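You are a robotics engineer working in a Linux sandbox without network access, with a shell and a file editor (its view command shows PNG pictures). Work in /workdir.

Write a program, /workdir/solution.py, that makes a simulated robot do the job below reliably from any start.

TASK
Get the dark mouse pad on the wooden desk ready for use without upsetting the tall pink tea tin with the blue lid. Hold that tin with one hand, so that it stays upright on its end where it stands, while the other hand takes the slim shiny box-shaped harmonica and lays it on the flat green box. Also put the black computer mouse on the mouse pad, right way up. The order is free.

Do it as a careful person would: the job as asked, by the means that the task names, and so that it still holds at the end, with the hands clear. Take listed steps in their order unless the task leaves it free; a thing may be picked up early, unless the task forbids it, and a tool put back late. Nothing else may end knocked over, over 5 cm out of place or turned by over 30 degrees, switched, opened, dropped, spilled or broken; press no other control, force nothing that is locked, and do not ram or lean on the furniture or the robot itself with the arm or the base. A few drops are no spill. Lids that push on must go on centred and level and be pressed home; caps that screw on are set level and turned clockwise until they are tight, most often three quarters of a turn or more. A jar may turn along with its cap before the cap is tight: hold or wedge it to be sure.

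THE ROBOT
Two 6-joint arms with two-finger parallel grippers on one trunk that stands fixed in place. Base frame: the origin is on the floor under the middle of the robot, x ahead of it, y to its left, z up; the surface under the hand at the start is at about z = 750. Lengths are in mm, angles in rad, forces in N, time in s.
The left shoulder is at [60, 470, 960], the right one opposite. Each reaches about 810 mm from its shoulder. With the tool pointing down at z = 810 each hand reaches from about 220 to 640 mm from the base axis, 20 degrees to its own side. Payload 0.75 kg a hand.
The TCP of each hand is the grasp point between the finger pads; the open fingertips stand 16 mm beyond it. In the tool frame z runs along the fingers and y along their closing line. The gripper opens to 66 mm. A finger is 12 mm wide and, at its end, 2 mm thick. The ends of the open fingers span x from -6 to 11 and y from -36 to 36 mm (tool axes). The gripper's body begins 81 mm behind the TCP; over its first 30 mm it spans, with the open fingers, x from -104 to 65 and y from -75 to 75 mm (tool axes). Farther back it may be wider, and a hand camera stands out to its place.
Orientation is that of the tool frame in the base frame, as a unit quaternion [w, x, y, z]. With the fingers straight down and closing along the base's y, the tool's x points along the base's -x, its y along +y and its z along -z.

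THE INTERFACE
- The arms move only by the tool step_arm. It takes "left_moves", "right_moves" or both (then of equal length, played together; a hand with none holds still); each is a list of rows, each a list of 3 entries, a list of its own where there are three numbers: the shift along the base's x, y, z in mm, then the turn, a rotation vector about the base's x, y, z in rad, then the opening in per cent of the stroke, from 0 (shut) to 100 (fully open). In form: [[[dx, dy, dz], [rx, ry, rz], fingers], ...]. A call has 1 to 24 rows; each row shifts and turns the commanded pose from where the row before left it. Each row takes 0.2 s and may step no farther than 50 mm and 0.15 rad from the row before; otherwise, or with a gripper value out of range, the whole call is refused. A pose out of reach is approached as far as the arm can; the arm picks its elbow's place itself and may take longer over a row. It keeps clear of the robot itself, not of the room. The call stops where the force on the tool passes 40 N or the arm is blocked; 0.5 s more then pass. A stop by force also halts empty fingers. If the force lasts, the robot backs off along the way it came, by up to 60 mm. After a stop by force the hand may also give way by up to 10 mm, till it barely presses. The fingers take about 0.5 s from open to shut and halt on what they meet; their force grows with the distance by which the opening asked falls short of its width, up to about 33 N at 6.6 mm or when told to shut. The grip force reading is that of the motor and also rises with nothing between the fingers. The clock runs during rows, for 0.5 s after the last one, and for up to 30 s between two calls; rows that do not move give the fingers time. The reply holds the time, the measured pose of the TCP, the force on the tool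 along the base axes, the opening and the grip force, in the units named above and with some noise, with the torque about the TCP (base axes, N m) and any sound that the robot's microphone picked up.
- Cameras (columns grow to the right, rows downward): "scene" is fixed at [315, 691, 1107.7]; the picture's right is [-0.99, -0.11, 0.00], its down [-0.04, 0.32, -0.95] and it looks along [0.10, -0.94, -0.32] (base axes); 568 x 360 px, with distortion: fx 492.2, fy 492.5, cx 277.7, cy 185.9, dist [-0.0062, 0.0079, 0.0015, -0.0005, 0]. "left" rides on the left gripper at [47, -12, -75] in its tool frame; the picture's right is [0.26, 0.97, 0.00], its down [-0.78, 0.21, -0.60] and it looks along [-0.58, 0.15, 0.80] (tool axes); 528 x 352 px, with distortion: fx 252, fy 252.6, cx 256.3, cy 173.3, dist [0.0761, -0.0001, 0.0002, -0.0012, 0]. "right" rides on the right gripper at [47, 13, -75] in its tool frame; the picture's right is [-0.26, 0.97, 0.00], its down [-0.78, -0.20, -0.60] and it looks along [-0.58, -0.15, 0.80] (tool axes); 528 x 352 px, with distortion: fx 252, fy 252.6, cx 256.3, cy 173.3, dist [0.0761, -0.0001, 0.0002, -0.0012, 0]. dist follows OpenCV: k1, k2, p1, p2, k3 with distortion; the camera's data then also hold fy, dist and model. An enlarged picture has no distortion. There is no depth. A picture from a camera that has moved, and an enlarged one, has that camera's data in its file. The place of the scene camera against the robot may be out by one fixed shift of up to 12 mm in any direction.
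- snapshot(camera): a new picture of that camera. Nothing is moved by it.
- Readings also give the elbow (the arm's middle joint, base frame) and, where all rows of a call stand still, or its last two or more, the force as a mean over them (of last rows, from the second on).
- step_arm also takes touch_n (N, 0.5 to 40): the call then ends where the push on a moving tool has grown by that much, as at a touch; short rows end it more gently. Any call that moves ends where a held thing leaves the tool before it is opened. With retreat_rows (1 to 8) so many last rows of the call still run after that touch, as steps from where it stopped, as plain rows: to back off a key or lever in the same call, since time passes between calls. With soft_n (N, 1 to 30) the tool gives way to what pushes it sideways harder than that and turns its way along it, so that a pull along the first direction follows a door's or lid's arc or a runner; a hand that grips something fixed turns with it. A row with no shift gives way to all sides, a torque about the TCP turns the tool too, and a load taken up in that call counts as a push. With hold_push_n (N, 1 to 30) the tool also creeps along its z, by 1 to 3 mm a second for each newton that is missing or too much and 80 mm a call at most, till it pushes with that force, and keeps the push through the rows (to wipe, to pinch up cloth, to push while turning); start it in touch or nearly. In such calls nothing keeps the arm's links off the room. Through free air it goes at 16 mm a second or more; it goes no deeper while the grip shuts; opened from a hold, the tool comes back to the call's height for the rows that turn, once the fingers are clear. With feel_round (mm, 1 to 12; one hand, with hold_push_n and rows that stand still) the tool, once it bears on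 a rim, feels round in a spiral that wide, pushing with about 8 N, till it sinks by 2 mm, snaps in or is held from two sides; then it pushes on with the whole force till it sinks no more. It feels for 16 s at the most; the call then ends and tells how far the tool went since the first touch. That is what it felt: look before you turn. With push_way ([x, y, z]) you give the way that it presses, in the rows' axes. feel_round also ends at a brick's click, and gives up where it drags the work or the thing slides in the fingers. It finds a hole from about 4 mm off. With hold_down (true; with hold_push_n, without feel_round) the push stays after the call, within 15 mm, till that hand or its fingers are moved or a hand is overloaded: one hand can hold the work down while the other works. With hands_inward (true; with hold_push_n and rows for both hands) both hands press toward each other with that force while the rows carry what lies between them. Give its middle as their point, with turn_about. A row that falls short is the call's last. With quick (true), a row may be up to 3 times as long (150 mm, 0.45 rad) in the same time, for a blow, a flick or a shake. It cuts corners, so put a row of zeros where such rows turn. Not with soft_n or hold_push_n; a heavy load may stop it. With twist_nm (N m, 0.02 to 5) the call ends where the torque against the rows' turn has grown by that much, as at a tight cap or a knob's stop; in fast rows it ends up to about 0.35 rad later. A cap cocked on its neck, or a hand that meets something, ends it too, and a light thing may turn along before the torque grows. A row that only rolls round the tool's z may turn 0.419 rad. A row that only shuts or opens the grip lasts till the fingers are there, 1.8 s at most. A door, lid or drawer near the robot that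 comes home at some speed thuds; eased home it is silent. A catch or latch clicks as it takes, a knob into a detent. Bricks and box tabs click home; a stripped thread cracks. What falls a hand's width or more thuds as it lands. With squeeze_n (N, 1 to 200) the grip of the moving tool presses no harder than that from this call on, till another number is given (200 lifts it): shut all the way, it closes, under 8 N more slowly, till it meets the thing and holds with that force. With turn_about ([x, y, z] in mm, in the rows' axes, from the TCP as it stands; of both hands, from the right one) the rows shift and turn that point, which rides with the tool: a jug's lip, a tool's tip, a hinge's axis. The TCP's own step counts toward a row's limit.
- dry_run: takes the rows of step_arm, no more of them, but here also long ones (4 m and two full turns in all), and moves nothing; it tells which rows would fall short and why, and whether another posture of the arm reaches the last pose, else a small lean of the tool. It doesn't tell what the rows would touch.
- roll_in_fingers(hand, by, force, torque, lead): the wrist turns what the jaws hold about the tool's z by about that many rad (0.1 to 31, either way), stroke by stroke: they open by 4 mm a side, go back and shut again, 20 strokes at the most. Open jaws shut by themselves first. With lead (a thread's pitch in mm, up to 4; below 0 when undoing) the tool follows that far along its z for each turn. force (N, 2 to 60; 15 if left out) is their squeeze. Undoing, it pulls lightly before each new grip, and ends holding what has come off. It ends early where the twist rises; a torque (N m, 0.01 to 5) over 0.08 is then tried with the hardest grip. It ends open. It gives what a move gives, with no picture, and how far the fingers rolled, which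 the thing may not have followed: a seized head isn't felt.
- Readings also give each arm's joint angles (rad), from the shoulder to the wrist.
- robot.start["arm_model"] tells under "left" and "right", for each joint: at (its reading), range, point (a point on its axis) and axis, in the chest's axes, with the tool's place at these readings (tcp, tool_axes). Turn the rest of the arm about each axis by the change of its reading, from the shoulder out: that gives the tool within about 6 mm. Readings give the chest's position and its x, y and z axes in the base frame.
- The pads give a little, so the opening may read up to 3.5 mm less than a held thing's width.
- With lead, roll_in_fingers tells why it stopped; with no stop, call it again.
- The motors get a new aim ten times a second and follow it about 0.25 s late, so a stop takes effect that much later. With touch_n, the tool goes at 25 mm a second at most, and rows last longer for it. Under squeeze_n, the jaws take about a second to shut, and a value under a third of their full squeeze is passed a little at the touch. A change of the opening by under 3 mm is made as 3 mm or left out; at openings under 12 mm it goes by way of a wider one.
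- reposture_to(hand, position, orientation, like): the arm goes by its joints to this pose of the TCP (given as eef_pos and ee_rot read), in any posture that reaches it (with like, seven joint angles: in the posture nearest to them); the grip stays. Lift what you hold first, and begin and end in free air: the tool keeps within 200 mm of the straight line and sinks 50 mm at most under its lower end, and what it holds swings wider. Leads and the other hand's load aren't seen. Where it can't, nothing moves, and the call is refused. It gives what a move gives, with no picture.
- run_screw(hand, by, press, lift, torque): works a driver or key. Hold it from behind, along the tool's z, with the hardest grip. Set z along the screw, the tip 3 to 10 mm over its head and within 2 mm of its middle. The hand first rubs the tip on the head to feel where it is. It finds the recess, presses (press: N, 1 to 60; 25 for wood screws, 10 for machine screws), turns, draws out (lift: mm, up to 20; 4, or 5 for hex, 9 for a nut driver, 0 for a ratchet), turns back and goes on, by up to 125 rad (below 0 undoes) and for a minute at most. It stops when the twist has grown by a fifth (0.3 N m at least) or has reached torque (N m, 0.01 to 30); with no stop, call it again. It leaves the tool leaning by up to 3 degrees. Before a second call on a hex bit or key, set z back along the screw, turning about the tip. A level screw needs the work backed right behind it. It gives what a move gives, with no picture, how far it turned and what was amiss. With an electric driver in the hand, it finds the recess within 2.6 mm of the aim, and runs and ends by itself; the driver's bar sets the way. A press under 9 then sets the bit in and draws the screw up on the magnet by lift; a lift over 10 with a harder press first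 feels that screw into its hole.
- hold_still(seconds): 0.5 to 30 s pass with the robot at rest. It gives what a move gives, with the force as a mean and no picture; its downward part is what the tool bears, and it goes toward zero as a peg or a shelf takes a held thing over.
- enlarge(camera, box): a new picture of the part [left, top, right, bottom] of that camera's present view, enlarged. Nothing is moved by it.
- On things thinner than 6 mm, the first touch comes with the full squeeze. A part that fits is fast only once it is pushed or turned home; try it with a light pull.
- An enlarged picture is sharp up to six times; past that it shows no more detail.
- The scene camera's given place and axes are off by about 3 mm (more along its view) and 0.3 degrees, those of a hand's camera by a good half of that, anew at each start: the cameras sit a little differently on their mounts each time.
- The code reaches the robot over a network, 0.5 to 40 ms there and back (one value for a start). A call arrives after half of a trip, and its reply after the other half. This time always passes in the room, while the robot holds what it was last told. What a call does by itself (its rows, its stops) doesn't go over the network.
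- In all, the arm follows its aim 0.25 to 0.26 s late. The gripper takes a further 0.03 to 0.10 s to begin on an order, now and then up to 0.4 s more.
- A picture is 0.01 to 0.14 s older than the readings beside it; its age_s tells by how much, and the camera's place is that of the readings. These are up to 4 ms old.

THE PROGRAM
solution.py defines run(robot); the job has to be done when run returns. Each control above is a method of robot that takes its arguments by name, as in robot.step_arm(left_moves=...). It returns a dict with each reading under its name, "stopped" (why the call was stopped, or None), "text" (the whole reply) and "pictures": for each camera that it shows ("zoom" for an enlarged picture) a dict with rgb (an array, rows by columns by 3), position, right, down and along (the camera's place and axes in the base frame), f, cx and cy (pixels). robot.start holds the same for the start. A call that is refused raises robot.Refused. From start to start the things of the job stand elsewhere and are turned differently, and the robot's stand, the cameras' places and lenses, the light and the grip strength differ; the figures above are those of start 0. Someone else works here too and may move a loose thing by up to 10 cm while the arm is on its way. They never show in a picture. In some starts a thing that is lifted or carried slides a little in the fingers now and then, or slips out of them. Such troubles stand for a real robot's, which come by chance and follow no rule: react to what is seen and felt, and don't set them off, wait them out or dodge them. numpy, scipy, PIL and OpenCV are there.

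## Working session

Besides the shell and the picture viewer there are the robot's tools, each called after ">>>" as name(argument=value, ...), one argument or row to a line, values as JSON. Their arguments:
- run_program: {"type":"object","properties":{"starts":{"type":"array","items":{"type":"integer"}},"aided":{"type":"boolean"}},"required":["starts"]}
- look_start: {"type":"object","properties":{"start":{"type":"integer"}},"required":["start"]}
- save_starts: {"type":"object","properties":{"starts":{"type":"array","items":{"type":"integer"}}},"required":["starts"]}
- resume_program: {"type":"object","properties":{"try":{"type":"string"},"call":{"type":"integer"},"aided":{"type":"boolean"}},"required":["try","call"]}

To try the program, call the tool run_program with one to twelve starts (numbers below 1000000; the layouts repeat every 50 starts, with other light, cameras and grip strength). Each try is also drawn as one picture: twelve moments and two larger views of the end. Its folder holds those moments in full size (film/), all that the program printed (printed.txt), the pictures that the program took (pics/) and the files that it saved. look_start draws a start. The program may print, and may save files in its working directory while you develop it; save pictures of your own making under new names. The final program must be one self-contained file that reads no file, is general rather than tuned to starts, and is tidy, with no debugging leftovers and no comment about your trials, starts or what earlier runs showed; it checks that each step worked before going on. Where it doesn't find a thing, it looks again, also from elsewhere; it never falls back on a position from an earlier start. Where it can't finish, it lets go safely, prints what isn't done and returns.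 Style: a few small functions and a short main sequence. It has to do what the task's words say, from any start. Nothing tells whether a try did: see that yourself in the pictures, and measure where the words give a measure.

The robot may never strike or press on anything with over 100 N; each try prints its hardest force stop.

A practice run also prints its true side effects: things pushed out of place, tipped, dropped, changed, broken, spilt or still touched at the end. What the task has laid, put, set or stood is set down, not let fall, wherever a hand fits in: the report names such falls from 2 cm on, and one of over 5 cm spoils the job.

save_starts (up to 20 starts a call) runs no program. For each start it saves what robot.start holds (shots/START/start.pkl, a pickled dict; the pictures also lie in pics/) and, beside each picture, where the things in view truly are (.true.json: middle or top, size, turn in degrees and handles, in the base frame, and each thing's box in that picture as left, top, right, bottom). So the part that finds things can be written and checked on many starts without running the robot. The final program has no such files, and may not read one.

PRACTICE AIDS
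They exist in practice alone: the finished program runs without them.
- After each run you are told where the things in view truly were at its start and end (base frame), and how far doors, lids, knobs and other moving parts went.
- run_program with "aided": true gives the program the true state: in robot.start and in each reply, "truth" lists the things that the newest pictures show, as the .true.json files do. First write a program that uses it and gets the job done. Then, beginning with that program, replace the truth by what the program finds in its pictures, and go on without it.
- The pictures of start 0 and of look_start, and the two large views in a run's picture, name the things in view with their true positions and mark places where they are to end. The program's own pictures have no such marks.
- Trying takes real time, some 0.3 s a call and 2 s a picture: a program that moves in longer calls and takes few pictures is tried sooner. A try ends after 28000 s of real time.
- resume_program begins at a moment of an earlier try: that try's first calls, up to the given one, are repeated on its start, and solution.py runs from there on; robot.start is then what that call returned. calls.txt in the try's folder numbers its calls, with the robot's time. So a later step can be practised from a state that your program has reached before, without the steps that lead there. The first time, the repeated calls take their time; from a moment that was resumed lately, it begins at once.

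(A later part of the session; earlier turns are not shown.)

```bash
cd /workdir; wc -l src/*; cat src/p1_geometry.py src/p2_arm.py
```

```text
  186 src/p1_geometry.py
  135 src/p2_arm.py
  187 src/p3_vision.py
  136 src/p4_survey.py
  396 src/p5_skills.py
   30 src/w2_mouse.py
   29 src/w3_zoom.py
   35 src/w4_roll.py
   41 src/x0_log.py
   23 src/x1_slack.py
 1198 total
"""Hold the tea tin while the harmonica goes onto the green box, then put the mouse on its pad.

Lengths are in mm and angles in rad. A thing's place is (x, y, z of its underside, yaw).
"""
from itertools import accumulate

import cv2
import numpy as np
from scipy.optimize import least_squares
from scipy.spatial.transform import Rotation

RNG = np.random.default_rng(0)
UP = np.array([0., 0, 1])


class Trouble(Exception):
    """A step could not be done."""


# ---------------------------------------------------------------- geometry

def rot(axis, angle):
    """Rotation matrices about the x, y or z axis (0, 1, 2)."""
    angle = np.asarray(angle, float)
    i, j = (axis + 1) % 3, (axis + 2) % 3
    R = np.zeros(angle.shape + (3, 3))
    R[..., axis, axis] = 1
    R[..., i, i] = R[..., j, j] = np.cos(angle)
    R[..., j, i], R[..., i, j] = np.sin(angle), -np.sin(angle)
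    return R


def turn(vector):
    return Rotation.from_rotvec(vector).as_matrix()


def turn_between(start, end):
    return Rotation.from_matrix(end @ start.T).as_rotvec()


def apply(R, v):
    return np.einsum('...ij,...j->...i', R, v)


def length(v):
    return np.sqrt(np.einsum('...i,...i', v, v))


def placed(points, place):
    """Points of a thing's own frame in the base frame."""
    return points @ rot(2, place[3]).T + place[:3]


def optimise(cost, low, high, first=1500, rounds=8):
    """Random search in a box for the row of least cost; cost takes many rows at once."""
    low, high = np.array(low, float), np.array(high, float)
    rows = RNG.uniform(low, high, (first, len(low)))
    costs = cost(rows)
    for spread in np.geomspace(.15, .015, rounds):
        best = np.argsort(costs)[:20]
        tries = np.repeat(rows[best], 12, 0)
        tries = np.clip(tries + RNG.normal(0, spread, tries.shape) * (high - low), low, high)
        rows, costs = np.vstack([rows[best], tries]), np.r_[costs[best], cost(tries)]
    return rows[np.argmin(costs)], costs.min()


# ---------------------------------------------------------------- the robot's build

SHOULDER = {'left': np.array([60., 470, 960]), 'right': np.array([60., -470, 960])}
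JOINT_SIGNS = {'left': np.array([-1, 1, 1, -1, 1, -1]), 'right': np.ones(6)}
UPPER_ARM, FOREARM, HAND = np.array([59.55, 0, 300]), 300., 199.7
JOINT_LOW = np.array([-2.9, -1.7, .55, -2.8, .2, -2.95])
JOINT_HIGH = np.array([2.9, 1.18, 3.0, 2.8, 2.12, 2.95])
FLANGE = rot(1, np.pi / 2)
DOWN = np.diag([-1., 1, -1])
STROKE = 66.
FINGERTIP = np.array([5., 0, 16])


def link_frames(side, q):
    """Axes and origin of upper arm, forearm, wrist, hand and tool for joint angles q."""
    upper = rot(2, q[..., 0]) @ rot(1, q[..., 1])
    elbow = SHOULDER[side] + upper @ UPPER_ARM
    fore = upper @ rot(1, q[..., 2] - np.pi / 2)
    wrist = elbow + FOREARM * fore[..., 0]
    rolled = fore @ rot(0, q[..., 3])
    bent = rolled @ rot(1, q[..., 4])
    tool = bent @ rot(0, q[..., 5]) @ FLANGE
    return [(upper, SHOULDER[side] + 0 * elbow), (fore, elbow), (rolled, wrist), (bent, wrist),
            (tool, wrist + HAND * tool[..., 2])]


def tool_pose(side, q):
    return link_frames(side, q)[-1]


def joints_for(side, R, p):
    """Joint angles for tool poses; a pose out of reach gives an elbow beyond its limit."""
    w = p - HAND * R[..., 2] - SHOULDER[side]
    upper, kink, far = length(UPPER_ARM), np.arctan2(UPPER_ARM[0], UPPER_ARM[2]), length(w)
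    at_shoulder = np.arccos(np.clip((upper**2 + far**2 - FOREARM**2) / (2 * upper * far), -1, 1))
    at_elbow = np.arccos(np.clip((upper**2 + FOREARM**2 - far**2) / (2 * upper * FOREARM), -1, 1))
    q1 = np.arctan2(w[..., 1], w[..., 0])
    q2 = np.arctan2(length(w[..., :2]), w[..., 2]) - at_shoulder - kink
    q3 = np.pi - at_elbow + kink - np.maximum(far - upper - FOREARM, 0) / 100
    M = np.swapaxes(rot(2, q1) @ rot(1, q2 + q3 - np.pi / 2), -1, -2) @ R @ FLANGE.T
    return np.stack([q1, q2, q3, np.arctan2(M[..., 1, 0], -M[..., 2, 0]),
                     np.arccos(np.clip(M[..., 0, 0], -1, 1)), np.arctan2(M[..., 0, 1], M[..., 0, 2])], -1)


def beads(link, start, end, radius, count):
    return [(link, *centre, radius) for centre in np.linspace(start, end, count)]


def arm_balls(opening):
    """Rows of (link, x, y, z, radius) that cover an arm; the last twelve are the ends of the fingers."""
    balls = (beads(0, (0, 0, 120), (0, 0, 300), 30, 5) + beads(0, (55, -24, 300), (55, 24, 300), 33, 2)
             + beads(1, (40, -12, 0), (40, 12, 0), 31, 2) + beads(1, (80, 0, 0), (200, 0, 0), 25, 5)
             + beads(2, (-75, 0, 0), (0, 0, 0), 34, 4) + beads(3, (25, 0, 12), (50, 0, 12), 35, 2)
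             + beads(4, (-5, 0, -120), (-50, 0, -122), 24, 3) + beads(4, (-87, -5, -120), (-87, 5, -120), 28, 2)
             + beads(4, (0, -58, -90), (0, 58, -90), 21, 6) + beads(4, (54, -12, -86), (54, 12, -86), 16, 2))
    for z, x, out, radius in ((-60, (-17, 19), 17, 14), (-40, (-11, 15), 16, 12), (-20, (-6, 12), 11, 9),
                              (-3, (0, 8), 6, 6), (12, (2, 8), 3, 4)):
        for y in (-opening / 2 - out, opening / 2 + out):
            balls += beads(4, (x[0], y, z), (x[1], y, z), radius, 2)
    return np.array(balls)


def ball_centres(side, q, balls):
    frames = link_frames(side, q)
    return np.concatenate([origin[..., None, :] + balls[balls[:, 0] == link, 1:4] @ np.swapaxes(R, -1, -2)
                           for link, (R, origin) in enumerate(frames)], -2)


# ---------------------------------------------------------------- the desk and its things

DESK, PAD_TOP, BOX_TOP = 750., 753., 761.
SIZE = {'pad': (270, 328, 3), 'box': (105, 105, 11), 'tin': (76, 76, 116),
        'harmonica': (102, 28, 21), 'mouse': (117, 63, 38)}

# The furniture, in the frame of the room (where the mouse pad was first seen): blocks (two corners) and rods (two ends, radius).
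BLOCKS = np.array([[(-177, -620, 0), (245, -343, 398)],      # computer case
                   [(170, -110, 125), (230, 455, 465)],      # monitor
                   [(125, -30, 455), (230, 390, 515)],       # its lamp
                   [(200, -110, 0), (400, 455, 150)],        # what stands under it
                   [(101, -310, 0), (245, -166, 5)],         # coaster
                   [(-50, 160, 0), (105, 490, 40)]], float)  # keyboard
RODS = [((222, -253, 0), (222, -253, 240), 42),              # bottle
        ((-204, 208, 250), (-222, 191, 170), 42),            # microphone
        ((-222, 191, 170), (-235, 183, 105), 26),            # its plug
        ((-187, 229, 155), (-146, 274, 155), 28),            # its boom
        ((-146, 274, 155), (92, 515, 250), 30),
        ((11, 430, 260), (77, 499, 300), 36),
        ((92, 515, 250), (234, 657, 65), 35)]
TRUNK = np.array([(-400, -900, 700), (175, 900, 835)], float)


def block_distance(points, low, high):
    beyond = np.maximum(low - points, points - high)
    return length(np.maximum(beyond, 0)) + np.minimum(beyond.max(-1), 0)


def rod_distance(points, start, end, radius):
    way = np.subtract(end, start)
    share = np.clip((points - start) @ way / (way @ way), 0, 1)
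    return length(points - start - share[..., None] * way) - radius


def thing_distance(points, name, place):
    half, rounding = np.array(SIZE[name]) / 2, min(SIZE[name]) / 6
    own = (points - place[:3]) @ rot(2, place[3]) - half * UP
    return block_distance(own, rounding - half, half - rounding) - rounding


def core(name):
    """Rows of (x, y, z, radius): balls along the middle of a thing that about fill it."""
    long, wide, high = SIZE[name]
    return np.array([(x, 0, high / 2, wide / 2) for x in np.linspace(wide - long, long - wide, 5) / 2])


def room_distance(points, places):
    """Distance from points to the furniture, the robot's trunk and the given things."""
    own = (points - places['room'][:3]) @ rot(2, places['room'][3])
    return np.min([block_distance(own, *block) for block in BLOCKS] + [rod_distance(own, *rod) for rod in RODS]
                  + [block_distance(points, *TRUNK)]
                  + [thing_distance(points, name, at) for name, at in places.items() if name not in ('room', 'pad')], 0)


# ---------------------------------------------------------------- moving an arm

STILL = (0 * UP, 0 * UP)
NO_LOAD = np.zeros((0, 5))


class Arm:
    """One arm. Its joint angles and poses are the readings corrected by the calibration."""
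    SLACK = .021  # the shoulder's friction gives way only once the command leads it by this angle

    def __init__(self, robot, side):
        self.robot, self.side, self.reading, self.opening = robot, side, robot.start, STROKE
        self.error = np.zeros(12)  # joint offsets, then turn and shift of the camera on its mount
        self.other, self.lead, self.load = None, 0, NO_LOAD
        picture, (R, p) = robot.start['pictures'][side], self.pose()
        axes = np.array([picture['right'], picture['down'], picture['along']]).T
        self.mount = Rotation.from_matrix(R.T @ axes).as_matrix(), R.T @ (picture['position'] - p)

    def read(self, name):
        return np.array(self.reading[f'{self.side}_{name}'])

    def read_joints(self):
        return np.delete(self.read('joint angles'), 2) * JOINT_SIGNS[self.side]

    def joints(self):
        return self.read_joints() + self.error[:6]

    def pose(self):
        return tool_pose(self.side, self.joints())

    def step(self, rows, **options):
        """Plays rows of (shift, turn); tells whether all of them ran."""
        rows = [[list(map(float, shift)), list(map(float, spin)), 100 * self.opening / STROKE] for shift, spin in rows]
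        for first in range(0, len(rows), 24):
            self.reading = self.robot.step_arm(**{f'{self.side}_moves': rows[first:first + 24]}, **options)
            if self.reading['stopped']:
                return False
        return True

    def follow(self, path, pace=28, **options):
        """Goes through a list of joint angles, by about pace mm a row; tells whether nothing stopped it."""
        q = densely(np.vstack([self.joints(), *path]), .002) - self.error[:6]
        q[:, 1] += list(accumulate(8 * np.diff(q[:, 1]), lambda lead, more: np.clip(lead + more, -self.SLACK, self.SLACK),
                                   initial=self.lead))
        R, p = tool_pose(self.side, q)
        time = np.r_[0, np.cumsum(np.maximum(length(np.diff(p, axis=0)), 250 * np.abs(np.diff(q, axis=0)).sum(1)))]
        marks = np.abs(time - np.linspace(0, time[-1], int(time[-1] / pace) + 2)[:, None]).argmin(1)
        rows = [(p[b] - p[a], turn_between(R[a], R[b])) for a, b in zip(marks, marks[1:])]
        arrived = self.step(rows + [STILL], **options)
        self.lead = np.clip(q[-1, 1] - self.read_joints()[1], -self.SLACK, self.SLACK) if arrived else 0
        return arrived

    def settle(self, R, p, within, pace=14, **options):
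        """Goes straight to a pose and makes up for what the soft joints leave short; tells whether it got there."""
        for _ in range(4):
            now_R, now_p = self.pose()
            if length(p - now_p) < within and length(turn_between(now_R, R)) < within / 75:
                break
            if not self.follow([joints_for(self.side, R, np.linspace(now_p, p, 6)[1:])], pace, **options):
                break
        return length(p - self.pose()[1]) < 2 * within

    def press(self, depth):
        """Bears down by the soft shoulder alone, about half a newton a millimetre; tells how far the tool sank."""
        q, p = self.joints(), self.pose()[1]
        q[1] += depth / length(p - SHOULDER[self.side])
        if self.follow([q], 3):
            self.lead += q[1] - self.joints()[1]
        return p[2] - self.pose()[1][2]

    def grip(self, opening, **options):
        self.opening = opening
        return self.step([STILL] * 3, **options)

    def clearance(self, q, places, opening=STROKE, other_q=None, low=False):
        """Room in mm round the arm and its load at q; below zero also where a joint is beyond its limit.

        With low, the ends of the fingers and the load may come down to the desk.
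        """
        balls, other = np.vstack([arm_balls(opening), self.load]), arm_balls(STROKE)
        centres = ball_centres(self.side, q, balls)
        others = ball_centres(self.other.side, self.other.joints() if other_q is None else other_q, other)
        apart = np.sqrt(np.maximum((centres**2).sum(-1)[..., None] - 2 * centres @ others.T + (others**2).sum(-1), 0))
        gaps = np.minimum(room_distance(centres, places), (apart - other[:, 4]).min(-1) - 15) - balls[:, 4]
        above = (centres[..., 2] - balls[:, 4])[..., :-12 - len(self.load) if low else None] - PAD_TOP + 6
        joint_room = np.minimum(q - JOINT_LOW, JOINT_HIGH - q).min(-1)
        return np.minimum(np.minimum(gaps.min(-1), above.min(-1)), np.where(joint_room > 0, np.inf, 300 * joint_room))

    def travel(self, goal, places):
        """Goes round the obstacles to the joint angles goal."""
        for _ in range(4):
            if self.follow(route(self.joints(), goal, lambda q: self.clearance(q, places))):
                return
        raise Trouble(f'the {self.side} arm is blocked')


def densely(path, step):
    return np.vstack([np.linspace(a, b, int(np.abs(b - a).max() / step) + 2) for a, b in zip(path, path[1:])])


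def route(start, goal, clearance):
    """A short path in joint space, by two random trees; only its ends may pass close to things."""
    ends, spare = np.array([start, goal]), clearance(np.array([start, goal])) - 3

    def free_part(a, b):
        q = densely([a, b], .03)
        need = np.minimum(wanted, (spare + 40 * length(q[:, None] - ends)).min(1))
        return q[np.cumprod(clearance(q) >= need) > 0]

    def free(a, b):
        part = free_part(a, b)
        return len(part) and np.allclose(part[-1], b)

    wanted, trees = 30, [[[start]], [[goal]]]
    if free(start, goal):
        return [goal]
    for count in range(2400):
        wanted = 30 - count / 100
        tree, opposite = trees[count % 2], trees[1 - count % 2]
        aim = np.clip(start + (goal - start) * RNG.random() + RNG.normal(0, .5, 6), JOINT_LOW, JOINT_HIGH)
        branch = min(tree, key=lambda path: length(path[-1] - aim))
        part = free_part(branch[-1], aim)
        if len(part) > 2:
            tree.append(branch + [part[-2]])
            other = min(opposite, key=lambda path: length(path[-1] - part[-2]))
            if free(part[-2], other[-1]):
                path = densely((tree[-1] + other[::-1])[::-1 if count % 2 else 1], .1)
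                for _ in range(80):
                    a, b = sorted(RNG.choice(len(path), 2, replace=False))
                    if free(path[a], path[b]):
                        path[a:b + 1] = np.linspace(path[a], path[b], b + 1 - a)
                return path
    raise Trouble('there is no free way for the arm')
```

```bash
cd /workdir; cat src/p3_vision.py src/p4_survey.py
```

```text
# ---------------------------------------------------------------- finding things in pictures

def slab(name, corner, heights):
    """Corner points of a block with rounded upright edges."""
    angles = np.linspace(0, np.pi / 2, 5)
    quarter = np.array(SIZE[name][:2]) / 2 - corner + corner * np.c_[np.cos(angles), np.sin(angles)]
    return np.array([(sx * x, sy * y, z) for x, y in quarter for sx in (1, -1) for sy in (1, -1) for z in heights])


def mouse_shell():
    """Points on the mouse, front toward +x, from (x, half width, height) of its cross sections."""
    sections = [(-58.5, 4, 7), (-56, 12, 14), (-50, 20, 23), (-42, 25.3, 30), (-32, 28.5, 35), (-20, 29.8, 38),
                (-8, 29.5, 38), (8, 28.5, 37), (26, 27, 33), (44, 25.3, 26), (53, 24, 21), (58.5, 18, 15)]
    profile = [(1, .02), (1, .14), (.97, .45), (.85, .7), (.63, .9), (0, 1)]
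    return np.array([(x, side * y * half, z * top) for x, half, top in sections for y, z in profile for side in (1, -1)])


SHAPE = {'pad': slab('pad', 9, [2]), 'box': slab('box', 1, [0, 11]), 'tin': slab('tin', 15, [1, 115]),
         'harmonica': slab('harmonica', 2, [2, 18]), 'mouse': mouse_shell()}
RIM_HEIGHT = {'pad': 2, 'box': 9, 'tin': 112, 'harmonica': 14, 'mouse': 14}
# Weights on the logarithms of red, green and blue that make a thing stand out from the desk and the pad.
TINT = {'pad': (-1.3, 0, .2), 'box': (-2, 2, 0), 'tin': (-1.2, 0, 1.4), 'harmonica': (-1.4, 0, 1.6),
        'mouse': (-1.5, 0, .7)}
TINT_ON_BOX = (2.5, -2.5, 0)
FINGER = np.array([(x, y, z) for z, xs, ys in ((18, (-3, 12), (-1, 4)), (-58, (-30, 30), (5, 30)))
                   for x in xs for y in ys], float)


def sample(image, pixels):
    flat = pixels.reshape(len(pixels), -1, 2).astype(np.float32)
    return cv2.remap(image, flat, None, cv2.INTER_LINEAR).reshape(pixels.shape[:-1] + image.shape[2:])


class View:
    """A new picture from a hand's camera."""

    def __init__(self, arm):
        picture = arm.robot.snapshot(camera=arm.side)['pictures'][arm.side]
        self.arm, self.q = arm, arm.read_joints()
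        self.focal, self.centre = np.array([picture['f'], picture.get('fy', picture['f'])]), [picture['cx'], picture['cy']]
        self.distortion = picture.get('dist', np.zeros(5))
        self.colour = np.log(cv2.GaussianBlur(picture['rgb'].astype(np.float32), (0, 0), .8) + 6)
        self.open = np.zeros(self.colour.shape[:2], np.float32)
        self.open[2:-2, 2:-2] = 1
        R, p = arm.pose()
        for side in (1, -1):
            finger = (FINGER + (0, arm.read('grip_width') / 2, 0)) * (1, side, 1)
            cv2.fillConvexPoly(self.open, cv2.convexHull(self.project(p + finger @ R.T).astype(np.int32)), 0)

    def camera(self, error=None):
        error = self.arm.error if error is None else error
        R, p = tool_pose(self.arm.side, self.q + error[:6])
        return R @ turn(error[6:9]) @ self.arm.mount[0], p + R @ (self.arm.mount[1] + error[9:])

    def project(self, points, error=None):
        R, eye = self.camera(error)
        ahead = (points - eye) @ R
        flat = ahead[..., :2] / np.maximum(ahead[..., 2:], 1)
        square = np.minimum((flat**2).sum(-1, keepdims=True), 2)
        return flat * (1 + self.distortion[0] * square + self.distortion[1] * square**2) * self.focal + self.centre

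    def shows(self, points, blockers):
        """Which points are in the picture and hidden neither by the fingers nor by the blockers."""
        seen = sample(self.open, self.project(points)) > .99
        if blockers:
            rays = points + np.geomspace(.01, .9, 14)[:, None, None] * (self.camera()[1] - points)
            seen &= room_distance(rays, blockers).min(0) > 2
        return seen

    def tinted(self, name, height):
        return self.colour @ np.float32(TINT_ON_BOX if height >= BOX_TOP else TINT[name])


def rim(flat, points, spacing):
    """Evenly spaced points round the hull of flat, with the hull's outward normals there."""
    hull = cv2.convexHull(flat.astype(np.float32), returnPoints=False).ravel()
    hull = np.r_[hull, hull[0]]
    sides = np.diff(flat[hull], axis=0)
    run = np.r_[0, np.cumsum(length(sides))]
    at = np.linspace(0, run[-1], int(np.clip(run[-1] / spacing, 24, 160)), endpoint=False)
    along = sides[np.searchsorted(run, at, 'right') - 1]
    return (np.array([np.interp(at, run, column) for column in points[hull].T]).T,
            along[:, ::-1] * (1, -1) / length(along)[:, None])


class Outline:
    """The visible outline of a thing in a view, and the contrast across it when moved out by OFFSETS pixels."""
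    OFFSETS = np.arange(-50, 50.1, .5)

    def __init__(self, view, name, place, places):
        R, eye = view.camera()
        ahead = (placed(SHAPE[name], place) - eye) @ R
        points, normals = rim(view.focal * ahead[:, :2] / np.maximum(ahead[:, 2:], 1), SHAPE[name], 5)
        blockers = {other: at for other, at in places.items() if other != name}
        seen = view.shows(placed(points, place), blockers) & (ahead[:, 2].min() > 20)
        self.view, self.points, self.normals, self.share = view, points[seen], normals[seen], seen.mean()
        self.pixels = view.project(placed(self.points, place))
        if seen.any():
            lines = self.pixels[:, None] + self.OFFSETS[:, None] * self.normals[:, None]
            tint, clear = sample(view.tinted(name, place[2]), lines), sample(view.open, lines) > .99
            step = (np.roll(tint, 3, 1) - np.roll(tint, -3, 1)) * np.roll(clear, 3, 1) * np.roll(clear, -3, 1)
            self.contrast = np.tanh(step / .5)

    def shift(self, place, error=None):
        """How many pixels outward the outline of a thing at place lies."""
        return ((self.view.project(placed(self.points, place), error) - self.pixels) * self.normals).sum(-1)

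    def edges(self, around, window):
        """The likeliest edge near the given offsets, and its strength."""
        weighted = self.contrast * np.exp(-.5 * ((self.OFFSETS - around[:, None]) / window)**2)
        return self.OFFSETS[weighted.argmax(1)], np.maximum(weighted.max(1), 0)


def outlines(name, place, views, places):
    return [line for line in (Outline(view, name, place, places) for view in views) if line.share > .12]


def fit(name, place, views, places, reach):
    """Moves place by up to about reach mm to where the outline has most contrast; gives it and that contrast."""
    quality = 0
    for span in (reach, reach / 3, 2):
        lines = outlines(name, place, views, places)
        if not lines:
            return place, 0
        steps = np.diag([1, 1, 0, 1.6 / SIZE[name][0]])[[0, 1, 3]]
        slopes = np.vstack([np.array([line.shift(place + step) for step in steps]).T for line in lines])
        contrast = cv2.GaussianBlur(np.vstack([line.contrast for line in lines]), (31, 1), .5 + span / 5)

        def cost(moves):
            columns = (moves @ slopes.T - Outline.OFFSETS[0]) * 2
            return -sample(contrast, np.dstack(np.broadcast_arrays(columns, np.arange(len(slopes))))).mean(1)

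        move, least = optimise(cost, [-span] * 3, [span] * 3, 800, 4)
        place, quality = place + move @ steps, -least
    return place, quality


def candidates(name, height, views, places, middle, half):
    """The likeliest places of a thing in a patch of desk, from the views laid flat at the height of its rim."""
    cell = 6 if name == 'pad' else 3
    border = int(length(np.array(SIZE[name][:2])) / 2 / cell) + 2
    axes = [m + cell * np.arange(-int(h / cell) - border, int(h / cell) + border + 1) for m, h in zip(middle, half)]
    grid = np.stack(np.meshgrid(*axes, [height + RIM_HEIGHT[name]], indexing='ij'), -1)[:, :, 0]
    total, count = 0, .5
    for view in views:
        pixels = view.project(grid)
        seen = cv2.erode(np.uint8(sample(view.open, pixels) > .99), np.ones((5, 5)))
        slope = np.array(np.gradient(cv2.GaussianBlur(sample(view.tinted(name, height), pixels), (0, 0), .7)))
        total, count = total + seen * slope / np.hypot(np.hypot(*slope), .15), count + seen
    slope = np.array([cv2.GaussianBlur(part / count, (0, 0), 1) for part in total])
    points, normals = rim(SHAPE[name][:, :2], SHAPE[name], 2 * cell)
    yaws = np.radians({'pad': np.arange(-9, 10, 3), 'box': np.arange(0, 90, 5), 'tin': np.arange(0, 90, 8),
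                       'harmonica': np.arange(0, 180, 6), 'mouse': np.arange(0, 360, 8)}[name])
    rows, columns = np.array(grid.shape[:2]) - 2 * border
    score = np.zeros((len(yaws), rows, columns))
    for layer, R in zip(score, rot(2, yaws)):
        for (i, j), normal in zip(np.rint((points @ R.T)[:, :2] / cell).astype(int) + border, normals @ R[:2, :2].T):
            layer -= np.tensordot(normal, slope[:, i:i + rows, j:j + columns], 1)
    found = []
    for _ in range(4):
        k, i, j = np.unravel_index(score.argmax(), score.shape)
        found.append(np.array([axes[0][i + border], axes[1][j + border], height, yaws[k]]))
        score[:, max(i - 6, 0):i + 7, max(j - 6, 0):j + 7] = -np.inf
    return found


def calibrate(arms, views, places):
    """Fits the arms' joint offsets, the cameras' mounts and the pad's place to the pad's edges in all views."""
    usual = np.tile(np.r_[np.full(6, .05), np.full(3, .005), np.full(3, 1.8)], 2)
    rough, _ = fit('pad', places['pad'], views[-1:], places, 45)
    for window in (5, 3, 1.5):
        pad, lines = places['pad'], outlines('pad', places['pad'], views, places)
        edges = [line.edges(line.shift(rough if window == 5 and line.view is views[-1] else pad), window)
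                 for line in lines]

        def misfit(v):
            errors = dict(zip(arms, np.split(v[:24] * usual, 2)))
            place = pad + (v[24], v[25], 0, v[26] / 100)
            gaps = np.concatenate([(line.shift(place, errors[line.view.arm]) - offset) * strength
                                   for line, (offset, strength) in zip(lines, edges)])
            return np.r_[gaps / (1 + (gaps / window * 2)**2)**.25 / 1.5, v[:24], v[24:26] / 100, place[3] / .02]

        v = least_squares(misfit, np.r_[np.concatenate([arm.error for arm in arms]) / usual, 0, 0, 0], max_nfev=12).x
        arms[0].error, arms[1].error = np.split(v[:24] * usual, 2)
        places['room'] = places['pad'] = pad + (v[24], v[25], 0, v[26] / 100)


# ---------------------------------------------------------------- looking

def aimed(azimuth, lean, roll):
    """Tool axes that lean from straight down toward an azimuth and are rolled about the vertical."""
    return rot(2, azimuth) @ rot(1, -lean) @ rot(2, roll - azimuth) @ DOWN


def viewpoint(arm, target, distance, wrist_roll, places):
    """Joint angles from which the camera sees target over the fingers, as steeply as may be."""
    sight = arm.mount[0] @ [0, -.33, .94]
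    blockers = {name: at for name, at in places.items() if name == 'room' or length(at[:2] - target[:2]) > 40}

    def joints(v):
        R = aimed(v[:, 0], v[:, 1], v[:, 2])
        eye = target - (R @ sight) * v[:, 3:]
        return joints_for(arm.side, R, eye - R @ arm.mount[1]), eye

    def cost(v):
        q, eye = joints(v)
        hidden = np.minimum(room_distance(np.linspace(eye, target, 10)[:-1], blockers).min(0) - 25, 0)
        return (np.minimum(arm.clearance(q, places) - 35, 0)**2 / 10 + hidden**2 / 100 + 10 * np.maximum(.85 - q[:, 2], 0)
                + 12 * (1 - (eye[:, 2] - target[2]) / v[:, 3]) + ((v[:, 3] - distance) / 60)**2
                + 2 * (q[:, 5] - wrist_roll)**2)

    best, _ = optimise(cost, [-4, 0, -4, .7 * distance], [4, 1, 4, 1.3 * distance])
    return joints(best[None])[0][0]


LOOKOUTS = [(aimed(way, .35, way), np.array([255., -100, 1080])) for way in (.5, .9, .1)]
REST = {'left': np.array([.2, -.7, 2.1, 0, 1.6, 0]), 'right': np.array([1., -.6, 2.1, 0, 1.6, 0])}
# Views of the pad, by point looked at (pad's frame), distance and roll of the wrist.
SURVEY = {'right': [((0, -40), 400, 1.4), ((-60, -230), 330, .6), ((20, -40), 330, -.6), ((0, -20), 400, -1.7),
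                    ((0, -200), 280, -2.6)],
          'left': [((0, 0), 400, 0), ((0, 20), 360, 1.5), ((0, 0), 330, -1.5)]}
PLAINLY_SEEN = {'pad': .4, 'box': .5, 'tin': .4, 'harmonica': .25, 'mouse': .25}


class Desk:
    """What the robot knows of the desk: where the things are, and the views that show them there."""

    def __init__(self, robot):
        self.left, self.right = Arm(robot, 'left'), Arm(robot, 'right')
        self.left.other, self.right.other = self.right, self.left
        self.places, self.views = {}, []

    def without(self, *names):
        return {name: at for name, at in self.places.items() if name not in names}

    def height_under(self, name, xy):
        """The height of the surface that a thing at xy rests on."""
        for below, top in (('box', BOX_TOP), ('pad', PAD_TOP)):
            if name not in (below, 'pad') and below in self.places:
                if thing_distance(np.r_[xy, top - 1], below, self.places[below]) < 0:
                    return top
        return DESK

    def find_pad(self):
        for R, p in LOOKOUTS:
            self.right.follow([joints_for('right', R, p)])
            self.views = [View(self.right)]
            place, quality = max((fit('pad', at, self.views, {}, 25)
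                                  for at in candidates('pad', DESK, self.views, {}, (520, 80), (170, 260))),
                                 key=lambda found: found[1])
            if quality > PLAINLY_SEEN['pad']:
                self.places['room'] = self.places['pad'] = place
                return calibrate([self.left, self.right], self.views, self.places)
        raise Trouble('the mouse pad is not to be seen')

    def look_at(self, arm, target, distance, wrist_roll):
        arm.travel(viewpoint(arm, target, distance, wrist_roll, self.places), self.places)
        return View(arm)

    def plausible(self, name, place, views):
        """A thing is in no other, shows enough of its outline, and is not the stripe that is printed on the box."""
        rest = self.without(name)
        inside = name != 'pad' and room_distance(placed(core(name)[:, :3], place), rest).min() < 0
        stripe = place[2] >= BOX_TOP and abs(np.sin(2 * (place[3] - rest['box'][3]))) < .3
        return not (inside or stripe) and sum(line.share for line in outlines(name, place, views, rest)) > .6

    def search(self, name, views):
        """Searches the pad and the desk beside it; tells whether the thing was plainly seen."""
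        found, rest = [(None, 0)], self.without(name)
        for at in candidates(name, PAD_TOP, views, rest, self.places['room'][:2] + (-45, -85), (190, 250)):
            at[2] = self.height_under(name, at[:2])
            place, quality = fit(name, at, views, rest, 10)
            if self.plausible(name, place, views):
                found.append((place, quality))
        place, quality = max(found, key=lambda entry: entry[1])
        note(f'search {name}', place, quality, [round(float(f[1]), 2) for f in found])
        if quality > PLAINLY_SEEN[name]:
            self.places[name] = place
        return quality > PLAINLY_SEEN[name]

    def survey(self):
        """Finds the pad, calibrates both arms on it and finds the things."""
        self.find_pad()
        for arm in (self.right, self.left):
            self.search('tin', self.views)
            arm.other.travel(REST[arm.other.side], self.places)
            for spot, distance, wrist_roll in SURVEY[arm.side]:
                self.views.append(self.look_at(arm, placed(np.r_[spot, 0.], self.places['pad']), distance, wrist_roll))
                calibrate([self.left, self.right], self.views, self.places)
        for name in ('tin', 'box', 'mouse', 'harmonica'):
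            if not self.search(name, self.views):
                self.find_again(name, self.right)

    def find_again(self, name, arm):
        """Looks for a thing afresh, first where it was last, then over the whole desk."""
        spots = [placed(np.r_[spot, 0.], self.places['room']) for spot in ((0, -20), (-50, -230))] * 2
        if name in self.places:
            spots = [self.places[name][:3]] * 2 + spots
        views = []
        for count, spot in enumerate(spots):
            views.append(self.look_at(arm, spot, 320, (-.8, .8, -2, 2)[count % 4]))
            if count % 2 and self.search(name, views):
                return
        raise Trouble(f'the {name} is not to be seen')

    def still_there(self, name, view, held=None):
        """Whether a close view shows the thing about where it was; if so, its place is refined."""
        before = self.places[name]
        place, quality = fit(name, before, [view], {**self.places, **(held or {})}, 12)
        note(f'close {name}', place - before, quality)
        if quality < PLAINLY_SEEN[name] or length(place[:2] - before[:2]) > 11:
            return False
        self.places[name] = place
        return True

    def locate(self, name):
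        """Looks at a thing that has been moved, or searches for it if it is not where it should be."""
        self.places[name][2] = self.height_under(name, self.places[name][:2])
        view = self.look_at(self.right, self.places[name][:3], max(240, 1.4 * SIZE[name][0]), self.right.joints()[5])
        if not self.still_there(name, view):
            self.find_again(name, self.right)
```

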